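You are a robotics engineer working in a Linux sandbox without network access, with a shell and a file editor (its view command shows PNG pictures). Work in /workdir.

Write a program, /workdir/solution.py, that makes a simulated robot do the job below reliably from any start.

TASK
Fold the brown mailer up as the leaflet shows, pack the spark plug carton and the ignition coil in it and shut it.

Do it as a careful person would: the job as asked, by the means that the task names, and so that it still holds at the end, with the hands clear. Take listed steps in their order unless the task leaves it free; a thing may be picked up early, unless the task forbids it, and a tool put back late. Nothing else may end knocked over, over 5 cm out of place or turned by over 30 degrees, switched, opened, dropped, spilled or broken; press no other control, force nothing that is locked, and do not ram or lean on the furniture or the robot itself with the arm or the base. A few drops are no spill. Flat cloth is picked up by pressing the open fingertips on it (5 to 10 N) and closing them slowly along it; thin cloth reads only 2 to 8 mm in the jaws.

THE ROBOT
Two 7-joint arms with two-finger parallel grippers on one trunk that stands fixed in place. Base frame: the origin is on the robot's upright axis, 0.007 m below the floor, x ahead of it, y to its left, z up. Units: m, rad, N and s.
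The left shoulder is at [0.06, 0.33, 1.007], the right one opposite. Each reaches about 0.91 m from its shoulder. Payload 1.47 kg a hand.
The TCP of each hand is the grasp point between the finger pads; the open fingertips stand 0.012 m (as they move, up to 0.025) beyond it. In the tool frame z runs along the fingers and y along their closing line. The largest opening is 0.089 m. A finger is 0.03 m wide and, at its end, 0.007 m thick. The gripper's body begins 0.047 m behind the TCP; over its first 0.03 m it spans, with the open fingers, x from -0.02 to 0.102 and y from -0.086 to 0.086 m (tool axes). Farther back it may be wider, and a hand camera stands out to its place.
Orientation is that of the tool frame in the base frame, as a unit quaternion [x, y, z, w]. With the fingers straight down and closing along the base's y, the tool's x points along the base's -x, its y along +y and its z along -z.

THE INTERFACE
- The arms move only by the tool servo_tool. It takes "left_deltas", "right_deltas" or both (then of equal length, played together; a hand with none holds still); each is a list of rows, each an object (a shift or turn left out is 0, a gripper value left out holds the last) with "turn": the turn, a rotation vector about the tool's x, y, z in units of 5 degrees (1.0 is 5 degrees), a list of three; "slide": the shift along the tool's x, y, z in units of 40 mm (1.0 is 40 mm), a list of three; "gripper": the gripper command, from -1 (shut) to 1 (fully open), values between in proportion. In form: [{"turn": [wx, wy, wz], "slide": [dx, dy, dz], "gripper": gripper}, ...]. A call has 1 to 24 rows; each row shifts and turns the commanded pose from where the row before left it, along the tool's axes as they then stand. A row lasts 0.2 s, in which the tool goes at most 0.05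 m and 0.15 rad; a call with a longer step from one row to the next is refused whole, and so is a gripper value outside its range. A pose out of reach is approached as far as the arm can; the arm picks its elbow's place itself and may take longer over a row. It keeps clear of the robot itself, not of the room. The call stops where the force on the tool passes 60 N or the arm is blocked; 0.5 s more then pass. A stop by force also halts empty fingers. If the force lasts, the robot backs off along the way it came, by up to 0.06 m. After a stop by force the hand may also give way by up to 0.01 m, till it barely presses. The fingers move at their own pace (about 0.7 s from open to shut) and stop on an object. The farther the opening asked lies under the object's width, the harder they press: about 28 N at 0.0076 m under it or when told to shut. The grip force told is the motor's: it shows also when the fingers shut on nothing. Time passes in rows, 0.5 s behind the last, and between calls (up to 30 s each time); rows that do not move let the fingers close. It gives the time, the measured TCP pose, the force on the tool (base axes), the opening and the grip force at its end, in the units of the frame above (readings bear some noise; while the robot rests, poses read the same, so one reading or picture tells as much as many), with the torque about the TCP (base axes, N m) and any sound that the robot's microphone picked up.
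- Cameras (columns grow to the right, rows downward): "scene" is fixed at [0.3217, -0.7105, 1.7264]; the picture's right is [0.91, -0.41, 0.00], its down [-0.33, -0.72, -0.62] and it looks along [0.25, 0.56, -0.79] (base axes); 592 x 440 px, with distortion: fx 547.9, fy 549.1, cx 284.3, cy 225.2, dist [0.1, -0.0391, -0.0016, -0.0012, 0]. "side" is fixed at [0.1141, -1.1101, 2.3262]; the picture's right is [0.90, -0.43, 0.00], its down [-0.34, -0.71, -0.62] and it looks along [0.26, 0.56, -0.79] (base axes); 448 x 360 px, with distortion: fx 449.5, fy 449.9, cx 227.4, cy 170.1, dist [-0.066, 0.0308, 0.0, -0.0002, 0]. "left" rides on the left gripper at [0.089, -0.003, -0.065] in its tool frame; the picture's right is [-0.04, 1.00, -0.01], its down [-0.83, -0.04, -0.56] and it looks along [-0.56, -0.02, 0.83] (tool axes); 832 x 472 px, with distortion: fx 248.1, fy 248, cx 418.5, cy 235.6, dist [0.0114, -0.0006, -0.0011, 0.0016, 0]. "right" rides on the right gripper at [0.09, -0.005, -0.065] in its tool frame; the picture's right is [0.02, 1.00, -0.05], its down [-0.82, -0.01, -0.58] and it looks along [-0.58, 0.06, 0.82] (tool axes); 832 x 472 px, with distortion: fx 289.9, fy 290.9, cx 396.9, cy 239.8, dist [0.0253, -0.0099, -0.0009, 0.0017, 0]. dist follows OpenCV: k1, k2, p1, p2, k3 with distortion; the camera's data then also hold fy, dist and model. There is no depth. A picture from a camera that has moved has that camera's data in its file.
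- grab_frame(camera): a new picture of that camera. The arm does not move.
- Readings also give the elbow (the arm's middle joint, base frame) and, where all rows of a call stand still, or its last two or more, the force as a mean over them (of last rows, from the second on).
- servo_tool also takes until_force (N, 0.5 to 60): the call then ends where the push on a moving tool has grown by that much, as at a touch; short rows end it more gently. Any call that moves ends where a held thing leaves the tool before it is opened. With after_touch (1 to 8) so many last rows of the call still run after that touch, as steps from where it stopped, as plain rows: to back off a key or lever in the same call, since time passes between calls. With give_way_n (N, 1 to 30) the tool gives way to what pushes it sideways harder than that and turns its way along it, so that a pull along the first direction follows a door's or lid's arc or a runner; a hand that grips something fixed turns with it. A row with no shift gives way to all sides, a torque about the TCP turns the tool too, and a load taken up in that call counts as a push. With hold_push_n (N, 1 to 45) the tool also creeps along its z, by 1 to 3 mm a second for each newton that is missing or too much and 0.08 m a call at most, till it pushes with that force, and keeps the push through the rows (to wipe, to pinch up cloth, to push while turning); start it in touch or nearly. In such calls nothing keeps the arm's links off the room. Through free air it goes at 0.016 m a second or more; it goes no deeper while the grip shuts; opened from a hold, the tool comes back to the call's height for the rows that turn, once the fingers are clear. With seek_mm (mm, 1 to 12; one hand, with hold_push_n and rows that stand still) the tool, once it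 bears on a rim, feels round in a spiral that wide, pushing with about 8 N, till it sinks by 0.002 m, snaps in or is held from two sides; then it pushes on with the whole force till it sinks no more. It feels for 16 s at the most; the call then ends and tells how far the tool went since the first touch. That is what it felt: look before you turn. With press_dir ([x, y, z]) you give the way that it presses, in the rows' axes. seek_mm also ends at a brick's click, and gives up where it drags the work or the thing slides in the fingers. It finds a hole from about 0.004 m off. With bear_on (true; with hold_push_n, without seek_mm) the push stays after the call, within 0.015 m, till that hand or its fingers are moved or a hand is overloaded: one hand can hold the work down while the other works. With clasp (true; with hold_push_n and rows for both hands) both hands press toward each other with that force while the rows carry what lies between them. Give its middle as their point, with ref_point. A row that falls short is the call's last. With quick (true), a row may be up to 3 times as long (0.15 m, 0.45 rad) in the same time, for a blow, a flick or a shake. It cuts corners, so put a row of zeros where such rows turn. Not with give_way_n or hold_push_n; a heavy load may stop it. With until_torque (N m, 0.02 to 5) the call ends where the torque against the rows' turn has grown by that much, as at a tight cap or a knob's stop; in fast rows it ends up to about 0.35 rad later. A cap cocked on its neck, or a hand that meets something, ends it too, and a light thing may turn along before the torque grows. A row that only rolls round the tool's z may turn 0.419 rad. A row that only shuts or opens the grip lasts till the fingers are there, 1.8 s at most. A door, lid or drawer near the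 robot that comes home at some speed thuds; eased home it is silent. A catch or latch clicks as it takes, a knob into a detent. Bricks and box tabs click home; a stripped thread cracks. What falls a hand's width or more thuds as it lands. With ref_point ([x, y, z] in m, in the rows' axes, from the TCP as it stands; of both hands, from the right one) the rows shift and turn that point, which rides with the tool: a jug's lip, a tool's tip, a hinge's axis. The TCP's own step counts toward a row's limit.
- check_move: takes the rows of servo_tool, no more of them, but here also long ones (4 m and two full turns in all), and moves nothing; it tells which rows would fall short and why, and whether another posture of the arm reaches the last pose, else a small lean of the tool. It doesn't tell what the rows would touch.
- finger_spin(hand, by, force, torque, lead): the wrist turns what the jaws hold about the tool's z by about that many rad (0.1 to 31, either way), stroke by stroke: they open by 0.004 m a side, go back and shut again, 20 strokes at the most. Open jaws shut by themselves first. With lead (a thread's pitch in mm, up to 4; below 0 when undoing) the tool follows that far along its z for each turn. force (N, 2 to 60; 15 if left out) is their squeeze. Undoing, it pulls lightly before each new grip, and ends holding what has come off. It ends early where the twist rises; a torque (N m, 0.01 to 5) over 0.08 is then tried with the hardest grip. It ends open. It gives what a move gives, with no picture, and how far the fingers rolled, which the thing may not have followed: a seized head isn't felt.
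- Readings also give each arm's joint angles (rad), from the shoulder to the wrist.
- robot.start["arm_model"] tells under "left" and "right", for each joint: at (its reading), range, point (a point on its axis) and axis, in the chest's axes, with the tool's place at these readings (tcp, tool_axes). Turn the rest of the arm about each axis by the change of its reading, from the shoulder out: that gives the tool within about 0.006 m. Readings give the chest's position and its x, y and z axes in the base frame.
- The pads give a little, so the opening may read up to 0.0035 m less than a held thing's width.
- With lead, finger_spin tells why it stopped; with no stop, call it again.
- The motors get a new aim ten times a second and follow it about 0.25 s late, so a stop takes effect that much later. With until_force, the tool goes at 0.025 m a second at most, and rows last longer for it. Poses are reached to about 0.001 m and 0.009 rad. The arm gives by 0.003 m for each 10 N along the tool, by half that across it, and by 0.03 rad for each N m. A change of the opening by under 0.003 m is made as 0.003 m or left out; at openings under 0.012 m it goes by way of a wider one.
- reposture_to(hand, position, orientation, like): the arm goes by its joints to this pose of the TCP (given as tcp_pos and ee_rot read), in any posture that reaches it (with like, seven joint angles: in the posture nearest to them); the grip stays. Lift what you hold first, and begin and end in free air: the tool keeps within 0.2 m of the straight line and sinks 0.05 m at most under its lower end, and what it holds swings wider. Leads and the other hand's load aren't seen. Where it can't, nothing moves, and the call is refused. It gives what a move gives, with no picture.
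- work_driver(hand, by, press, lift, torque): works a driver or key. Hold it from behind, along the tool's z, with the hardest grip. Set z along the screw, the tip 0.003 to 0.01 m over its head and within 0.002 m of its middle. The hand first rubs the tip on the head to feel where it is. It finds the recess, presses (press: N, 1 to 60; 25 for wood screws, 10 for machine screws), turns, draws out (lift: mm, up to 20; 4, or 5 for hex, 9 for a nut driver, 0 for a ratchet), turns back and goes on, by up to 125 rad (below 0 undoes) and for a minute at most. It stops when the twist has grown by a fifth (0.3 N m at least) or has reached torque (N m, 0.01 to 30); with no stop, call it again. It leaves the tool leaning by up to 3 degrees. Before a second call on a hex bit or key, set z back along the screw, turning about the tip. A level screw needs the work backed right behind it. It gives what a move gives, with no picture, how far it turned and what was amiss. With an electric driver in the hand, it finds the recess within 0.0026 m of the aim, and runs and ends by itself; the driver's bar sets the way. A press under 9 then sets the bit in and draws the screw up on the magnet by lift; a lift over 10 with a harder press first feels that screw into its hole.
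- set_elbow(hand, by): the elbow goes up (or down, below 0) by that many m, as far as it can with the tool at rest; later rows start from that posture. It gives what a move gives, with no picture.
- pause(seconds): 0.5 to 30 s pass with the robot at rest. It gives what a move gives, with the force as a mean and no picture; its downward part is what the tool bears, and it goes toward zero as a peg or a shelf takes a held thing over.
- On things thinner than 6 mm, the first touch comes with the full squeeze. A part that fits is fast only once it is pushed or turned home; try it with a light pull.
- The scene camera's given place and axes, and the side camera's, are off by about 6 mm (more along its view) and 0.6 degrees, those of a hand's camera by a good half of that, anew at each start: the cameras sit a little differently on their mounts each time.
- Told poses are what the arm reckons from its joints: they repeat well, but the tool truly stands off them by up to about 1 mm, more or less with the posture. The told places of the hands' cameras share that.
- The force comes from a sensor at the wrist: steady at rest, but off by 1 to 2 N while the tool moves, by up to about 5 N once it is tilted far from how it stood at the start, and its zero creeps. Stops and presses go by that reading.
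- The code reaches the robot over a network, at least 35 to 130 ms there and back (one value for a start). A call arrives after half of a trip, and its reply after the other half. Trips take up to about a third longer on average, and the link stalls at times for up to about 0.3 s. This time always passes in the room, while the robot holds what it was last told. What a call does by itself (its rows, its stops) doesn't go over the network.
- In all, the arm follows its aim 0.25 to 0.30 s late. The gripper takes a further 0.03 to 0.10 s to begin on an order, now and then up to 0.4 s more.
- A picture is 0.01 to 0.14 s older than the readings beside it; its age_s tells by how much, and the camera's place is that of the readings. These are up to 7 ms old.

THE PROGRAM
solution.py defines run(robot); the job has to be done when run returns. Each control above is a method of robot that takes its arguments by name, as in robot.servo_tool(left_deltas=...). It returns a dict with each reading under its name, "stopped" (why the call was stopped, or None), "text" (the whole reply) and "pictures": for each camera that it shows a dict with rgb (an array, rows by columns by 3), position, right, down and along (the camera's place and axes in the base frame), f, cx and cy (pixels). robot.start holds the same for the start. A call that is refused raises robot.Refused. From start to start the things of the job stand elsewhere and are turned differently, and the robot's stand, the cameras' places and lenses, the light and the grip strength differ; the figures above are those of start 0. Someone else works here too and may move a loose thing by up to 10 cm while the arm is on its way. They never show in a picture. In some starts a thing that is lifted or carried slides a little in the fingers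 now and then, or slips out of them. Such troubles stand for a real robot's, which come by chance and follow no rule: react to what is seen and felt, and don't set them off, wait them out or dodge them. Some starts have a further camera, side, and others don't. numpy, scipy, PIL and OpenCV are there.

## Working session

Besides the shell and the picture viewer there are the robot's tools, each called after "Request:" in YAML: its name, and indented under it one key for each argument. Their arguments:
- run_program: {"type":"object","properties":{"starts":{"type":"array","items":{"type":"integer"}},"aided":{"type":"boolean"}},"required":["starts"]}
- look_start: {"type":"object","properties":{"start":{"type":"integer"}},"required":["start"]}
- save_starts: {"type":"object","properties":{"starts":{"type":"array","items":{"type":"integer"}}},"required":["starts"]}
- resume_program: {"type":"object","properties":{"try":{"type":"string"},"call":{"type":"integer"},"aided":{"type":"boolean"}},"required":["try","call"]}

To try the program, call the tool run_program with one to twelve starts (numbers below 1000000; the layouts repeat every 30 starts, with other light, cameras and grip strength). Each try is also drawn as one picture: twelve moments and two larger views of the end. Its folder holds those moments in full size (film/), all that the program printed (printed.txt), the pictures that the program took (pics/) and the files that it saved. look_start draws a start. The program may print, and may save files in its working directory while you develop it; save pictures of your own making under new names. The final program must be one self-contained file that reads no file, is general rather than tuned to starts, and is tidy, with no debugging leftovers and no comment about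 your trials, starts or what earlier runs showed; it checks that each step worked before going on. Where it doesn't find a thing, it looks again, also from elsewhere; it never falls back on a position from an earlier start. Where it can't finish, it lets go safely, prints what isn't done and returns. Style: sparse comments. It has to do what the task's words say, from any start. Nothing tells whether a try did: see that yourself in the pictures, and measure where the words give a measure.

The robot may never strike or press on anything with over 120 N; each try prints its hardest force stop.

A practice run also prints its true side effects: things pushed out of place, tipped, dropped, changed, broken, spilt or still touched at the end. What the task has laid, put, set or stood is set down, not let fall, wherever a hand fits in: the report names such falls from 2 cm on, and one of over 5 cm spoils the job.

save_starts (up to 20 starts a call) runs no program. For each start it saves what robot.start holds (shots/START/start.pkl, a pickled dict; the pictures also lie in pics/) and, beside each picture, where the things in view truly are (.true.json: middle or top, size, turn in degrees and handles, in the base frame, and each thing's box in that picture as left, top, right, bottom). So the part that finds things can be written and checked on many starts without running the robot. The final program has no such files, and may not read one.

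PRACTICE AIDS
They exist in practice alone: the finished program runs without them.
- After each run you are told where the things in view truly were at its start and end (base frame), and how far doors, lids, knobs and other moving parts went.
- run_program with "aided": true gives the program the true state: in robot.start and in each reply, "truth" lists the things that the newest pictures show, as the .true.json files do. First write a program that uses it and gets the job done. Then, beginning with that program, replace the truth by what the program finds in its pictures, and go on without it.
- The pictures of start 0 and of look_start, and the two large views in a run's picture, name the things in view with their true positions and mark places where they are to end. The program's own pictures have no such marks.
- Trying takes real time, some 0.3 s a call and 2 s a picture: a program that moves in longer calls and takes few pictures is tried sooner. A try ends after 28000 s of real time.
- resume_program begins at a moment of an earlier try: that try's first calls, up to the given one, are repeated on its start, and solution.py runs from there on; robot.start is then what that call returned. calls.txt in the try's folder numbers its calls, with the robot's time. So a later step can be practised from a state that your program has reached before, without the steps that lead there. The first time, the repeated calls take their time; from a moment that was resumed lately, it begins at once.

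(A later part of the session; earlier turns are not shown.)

View /tmp/m_a.png

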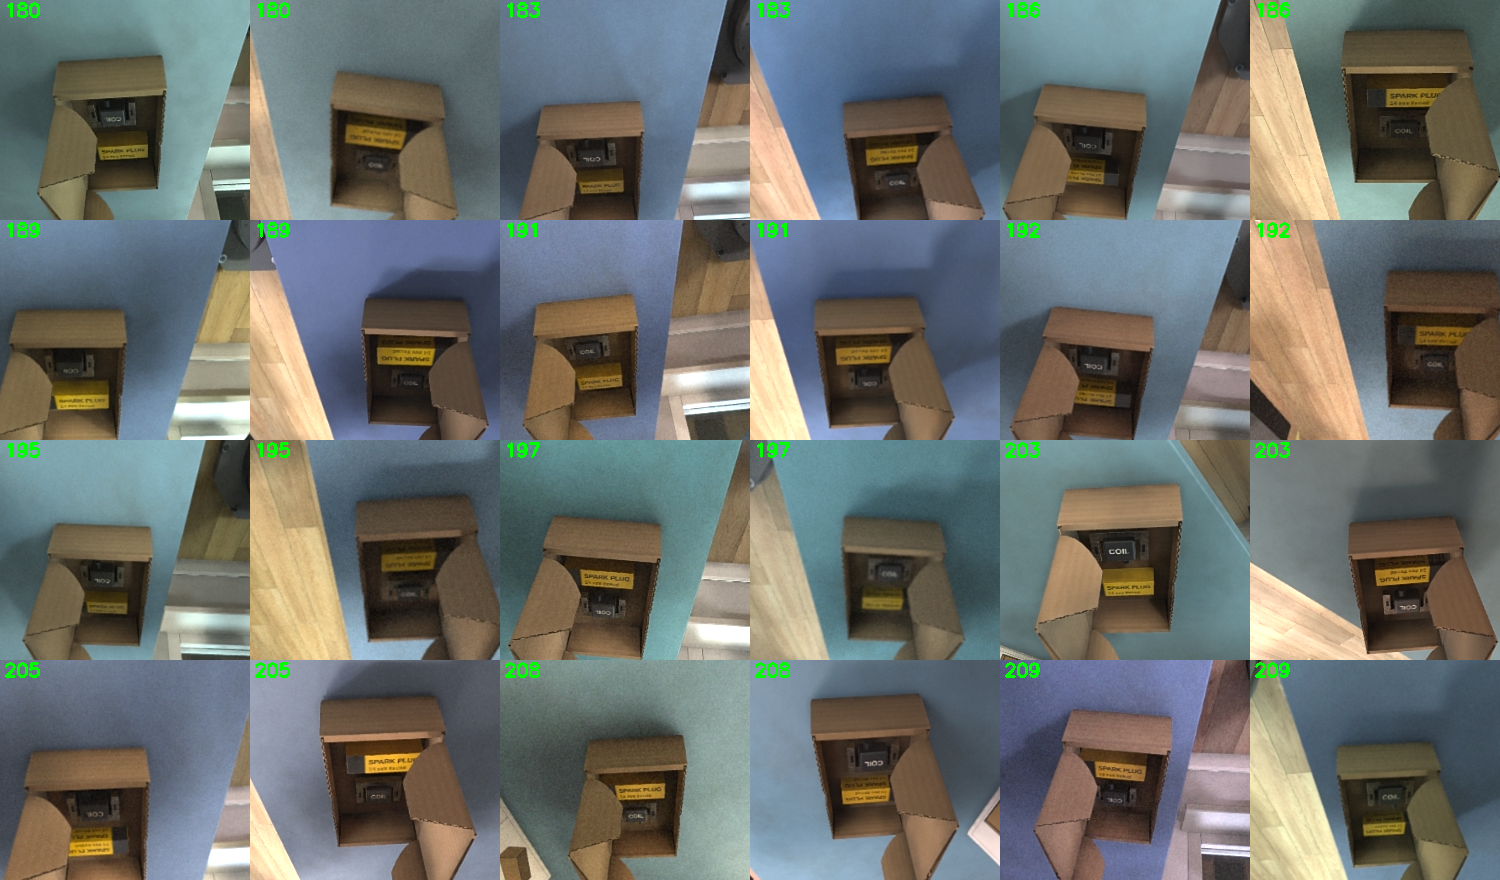

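View /tmp/m_b.png

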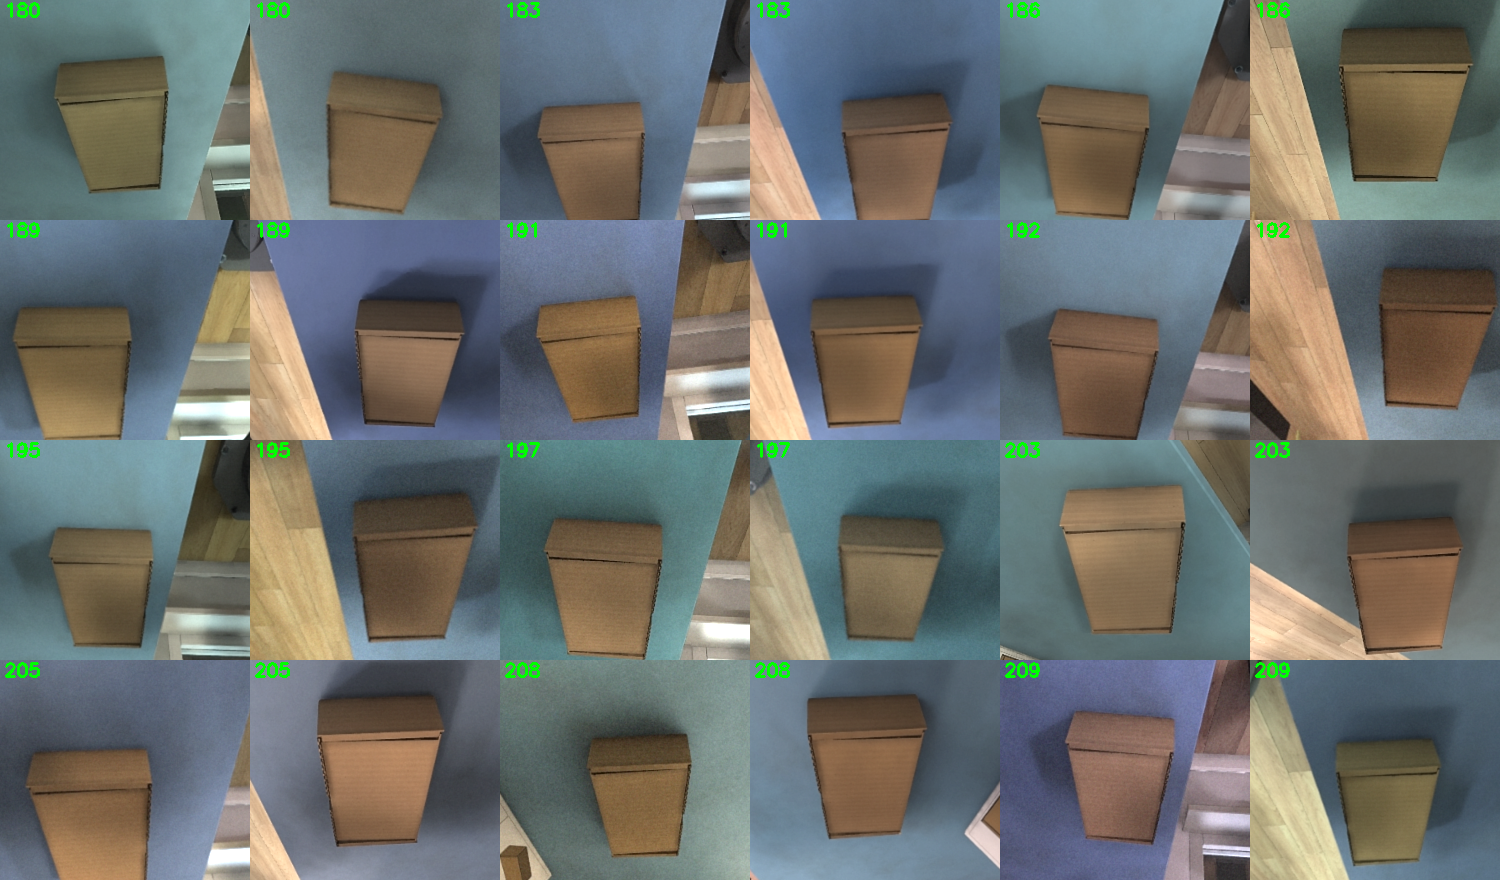

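```bash
cd /workdir && cp -r dev dev_067 && cp solution.py solution_067.py; python3 -c "import solution; print(solution.run)"; grep -nE "open\(|imwrite|imread|pickle|truth|np\.save|np\.load" solution.py; grep -nE "^(import|from) " solution.py; ls -la --time-style=full-iso solution.py; ls -d --time-style=full-iso -l runs/067_* | head -3; ls runs/067_*180*; grep -ciE "slip|dropped|lost" runs/067_*/printed.txt
```

```text
<function run at 0x7fe86712f1a0>
5:import re
6:from functools import partial
8:import cv2
9:import numpy as np
10:from scipy import ndimage
11:from scipy.spatial.transform import Rotation
-rw-r--r-- 1 agent agent 73553 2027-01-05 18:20:55.713857610 +0000 solution.py
drwxr-xr-x 4 agent agent 4096 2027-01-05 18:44:37.809845158 +0000 runs/067_start180
drwxr-xr-x 4 agent agent 4096 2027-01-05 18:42:58.569840972 +0000 runs/067_start183
drwxr-xr-x 4 agent agent 4096 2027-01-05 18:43:14.241841633 +0000 runs/067_start186
calls.txt
film
film.png
pics
printed.txt
solution.py
runs/067_start180/printed.txt:0
runs/067_start183/printed.txt:0
runs/067_start186/printed.txt:0
runs/067_start189/printed.txt:0
runs/067_start191/printed.txt:0
runs/067_start192/printed.txt:0
runs/067_start195/printed.txt:0
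runs/067_start197/printed.txt:0
runs/067_start203/printed.txt:0
runs/067_start205/printed.txt:0
runs/067_start208/printed.txt:0
runs/067_start209/printed.txt:0
```

```bash
cd /workdir && cmp solution.py runs/067_start180/solution.py && echo same; tail -n 12 runs/067_*/printed.txt
```

```text
same
==> runs/067_start180/printed.txt <==
crease the back wall: a move was stopped: stopped in row 3 (left hand): the held thing left the tool; the commanded pose is now the measured one
pack the carton: a move was stopped: stopped in row 19 (left hand): the held thing left the tool; the commanded pose is now the measured one
The mailer is folded, packed and shut.

==> runs/067_start183/printed.txt <==
The mailer is folded, packed and shut.

==> runs/067_start186/printed.txt <==
crease the back wall: a move was stopped: stopped in row 3 (right hand): the held thing left the tool; the commanded pose is now the measured one
The mailer is folded, packed and shut.

==> runs/067_start189/printed.txt <==
The mailer is folded, packed and shut.

==> runs/067_start191/printed.txt <==
The mailer is folded, packed and shut.

==> runs/067_start192/printed.txt <==
The mailer is folded, packed and shut.

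==> runs/067_start195/printed.txt <==
crease the back wall: a move was stopped: stopped in row 5 (left hand): the held thing left the tool; the commanded pose is now the measured one
pack the coil: a move was stopped: stopped in row 6 (right hand): the held thing left the tool; the commanded pose is now the measured one
The mailer is folded, packed and shut.

==> runs/067_start197/printed.txt <==
fold the tuck flap: the fold stands at 15 degrees
The mailer is folded, packed and shut.

==> runs/067_start203/printed.txt <==
pack the carton: the carton has moved
The mailer is folded, packed and shut.

==> runs/067_start205/printed.txt <==
pack the carton: the carton has moved
The mailer is folded, packed and shut.

==> runs/067_start208/printed.txt <==
The mailer is folded, packed and shut.

==> runs/067_start209/printed.txt <==
The mailer is folded, packed and shut.
```

```bash
cd /workdir && grep -n "crease the back wall" solution.py; awk '/^def run\(/,0' solution.py; grep -n -A32 "def crease" solution.py | head -90
```

```text
1492:        yield 'crease the back wall', self.crease_back
def run(robot):
    job = Job(robot)
    stages = list(job.stages())
    for k, (name, stage) in enumerate(stages):
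        if not job.persist(name, stage):
            print('Not done:', ', '.join(name for name, _ in stages[k:]))
            return
    print('The mailer is folded, packed and shut.')
1052:    def crease_back(self, attempt, s=RIGHT):
1053-        """Lifting the base against the back wall leaves the lid standing off the table, where a finger gets under it."""
1054-        hands = self.hands
1055-        if 'back' in self.loose:
1056-            self.resume(attempt, 'back')
1057-        self.place_blank()
1058-        self.park(s, 90)
1059-        self.hold(-s, 40, 78, (18, 4), 35)
1060-        self.reach_under_front(s, 55)
1061-        self.folded('back', 21)
1062-        hands.go(s, *[self.under_front(s, 56.2, a, 55) for a in steps(0, 60, 8)], settle=3 + 10 * attempt)
1063-        hands.go(s, *[self.under_front(s, 56.2, a, 55) for a in steps(60, 15, 15)],
1064-                 self.at(s, (55, -140, 60), 90, (0, -25), 0, 15), self.parked(s, 90))
1065-        self.let_go(-s)
1066-        self.inspect('back')
1067-        if self.mailer['back'] < 14:
1068-            raise Trouble('the lid has sprung back flat')
1069-
1070-    def on_front(self, s, angle):
1071-        return self.at(s, (40, -56.2 - 40 * cos(angle) - sin(angle), 1 + 40 * sin(angle) - cos(angle)), 90, corner=15)
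1072-
1073-    def fold_front(self, attempt, s=RIGHT):
1074-        hands, top = self.hands, 156 + 3 * attempt
1075-        self.resume(attempt, 'front')
1076-        if self.stands('front'):
1077-            return
1078-        if self.mailer['front'] < 10 and misplacement(self.mailer.place(), self.work_place(True)) > 1.3:
1079-            self.place_blank()
1080-        self.park(s, 90)
1081-        self.hold(-s, 45, 14, (14, 0), 35)
1082-        self.reach_under_front(s, 40)
1083-        hands.go(s, *[self.under_front(s, -56.2, a, 40) for a in steps(0, 90, 10)], *[self.on_front(s, a) for a in steps(90, top, 10)])
1084-        hands.wait(10 + 8 * attempt)
```

```bash
cd /workdir && grep -n -A28 "def place_blank" solution.py; for s in 180 186 195; do echo == $s; grep -n -B3 -A1 "left the tool" runs/067_start$s/calls.txt | cut -c1-230; done; head -3 runs/067_start180/calls.txt | cut -c1-200
```

```text
979:    def place_blank(self):
980-        goal = self.work_place(True)
981-        for done in range(20):
982-            self.stand_back()
983-            self.look()
984-            gone = [name for name, item in self.items.items() if np.dot(item.agreement(self.seen), (1, -1)) < -5]
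985-            if gone or done == 0 and len(self.items) < len(SIZES):
986-                self.find_items()
987-                self.look()
988-            there = misplacement(self.mailer.place(), goal) < 1
989-            plan = [] if there else plan_pushes(self.mailer.place(), goal, self.table, self.mailer['back'] < 3)
990-            taken = self.swept(plan)
991-            in_way = [name for name, item in self.items.items() if (self.table.under(item, 14) & taken).any()]
992-            if in_way:
993-                self.move_aside(in_way[0], taken | self.table.under(self.mailer, 0))
994-            elif there:
995-                return
996-            elif plan:
997-                self.push(*plan[0][:2], len(plan[0][2]))
998-            else:
999-                break
1000-        raise Trouble('the flat mailer could not be brought to the table\'s edge')
1001-
1002-
1003-class Job(Bench):
1004-    """The folding. Places are in the mailer's frame, for the right hand; s mirrors them."""
1005-
1006-    LEAST = {'front': 76, 'back': 76, 'front ear': 66, 'back ear': 66, 'outer': 84, 'tuck': 28, 'wing': 80}
1007-
== 180
== 186
== 195
1 1.9 s reposture_to
2 4.3 s servo_tool
3 5.8 s reposture_to
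```

```bash
cd /workdir && grep -n -A26 "def move_aside" solution.py; grep -n -A14 "def push(" solution.py; grep -n -A8 "def hold(" solution.py; grep -n -A10 "def reach_under_front" solution.py
```

```text
922:    def move_aside(self, name, taken):
923-        s, item, lean = self.pick(name)
924-        self.put_aside(s, name, item, lean, taken)
925-
926-    def put_aside(self, s, name, item, lean, taken):
927-        hands = self.hands
928-        taken = np.any([taken] + [self.table.under(other, 20) for other in self.items.values()], 0)
929-        spot = self.free_spot(s, (340, 150), taken, 75)
930-        at = lambda az, lean: self.grip_pose(s, spot, az, lean, hands.pose[s][6])
931-        az = min(range(0, 360, 15), key=lambda az: self.strain(s, at(az, lean)) + self.strain(s, at(az, (10, 0)))
932-                 + .02 * abs(at(az, lean)[3] - hands.pose[s][3]))
933-        pose = np.r_[spot, hands.pose[s][2], at(az, lean)[3:]]
934-        if hands.awkwardness(s, hands.read(s, 'joint angles'), np.linspace(hands.pose[s], pose, 15)) > 30:
935-            hands.go(s, hands.raised(s, 60), speed=120)
936-            hands.swing(s, pose + [0, 0, 60, 0, 0, 0, 0])
937-        hands.go(s, pose, pose - [0, 0, 24, 0, 0, 0, 0], speed=120)
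938-        self.set_down(s, hands.raised(s, -12))
939-        hands.go(s, hands.raised(s, 100))
940-        item.update(x=spot[0] * 1., y=spot[1] * 1., yaw=az * 1.)
941-        self.items[name] = item
942-        self.stand_back()
943-
944-    def swept(self, plan):
945-        """The part of the table that the pushes and the folding need."""
946-        table, ghost = self.table, Mailer(z=0)
947-        taken = np.zeros(table.GRID.shape[:2], np.uint8)
948-        areas = [(place, strip(-x, x, y, y)) for x, y in ((275, 45), (205, 60), (170, 125), (140, 500))
959:    def push(self, s, push, count):
960-        hands, mailer = self.hands, self.mailer
961-
962-        def way():
963-            places = push.places(mailer.place()[None])[0, :count]
964-            tips = carried(places, push.tip)
965-            az = places[:, 2] + push.heading
966-            az -= 180 * round((az.mean() - bearing(tips.mean(0) - SHOULDER[s])) / 180)
967-            poses = [np.r_[tip, mailer['z'] - 1.3, a, 0, 0, push.gap] for tip, a in zip(tips, az)]
968-            return [poses[0] - np.r_[7 * spin(places[0, 2] + push.heading)[:, 0], 0, 0, 0, 0, 0]] + poses
969-
970-        above = lambda z: way()[0] + [0, 0, z, 0, 0, 0, 0]
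971-        hands.swing(s, above(135))
972-        hands.go(s, above(50))
973-        if self.look() < 8:
1023:    def hold(self, s, x, y, lean, above=10, gap=0):
1024-        hands = self.hands
1025-        at = lambda z: self.at(s, (x, y, z), 0, lean, gap, 14)
1026-        hands.go(s, at(85))
1027-        self.confirm()
1028-        hands.go(s, at(above))
1029-        hands.go(s, at(-8), speed=15, until_force=6)
1030-        hands.bear(s, 25)
1031-        self.confirm()
1045:    def reach_under_front(self, s, x):
1046-        pose = self.under_front(s, 0, 0, x)
1047-        shift = lambda y, z: pose + np.r_[spin(self.box.yaw) @ [0, y], z, 0, 0, 0, 0]
1048-        self.hands.go(s, shift(-14, 110), shift(-14, 32))
1049-        if not self.hands.go(s, shift(-12, 9), shift(3, 0), until_force=10):
1050-            raise Trouble('the finger did not get under the front wall')
1051-
1052-    def crease_back(self, attempt, s=RIGHT):
1053-        """Lifting the base against the back wall leaves the lid standing off the table, where a finger gets under it."""
1054-        hands = self.hands
1055-        if 'back' in self.loose:
```

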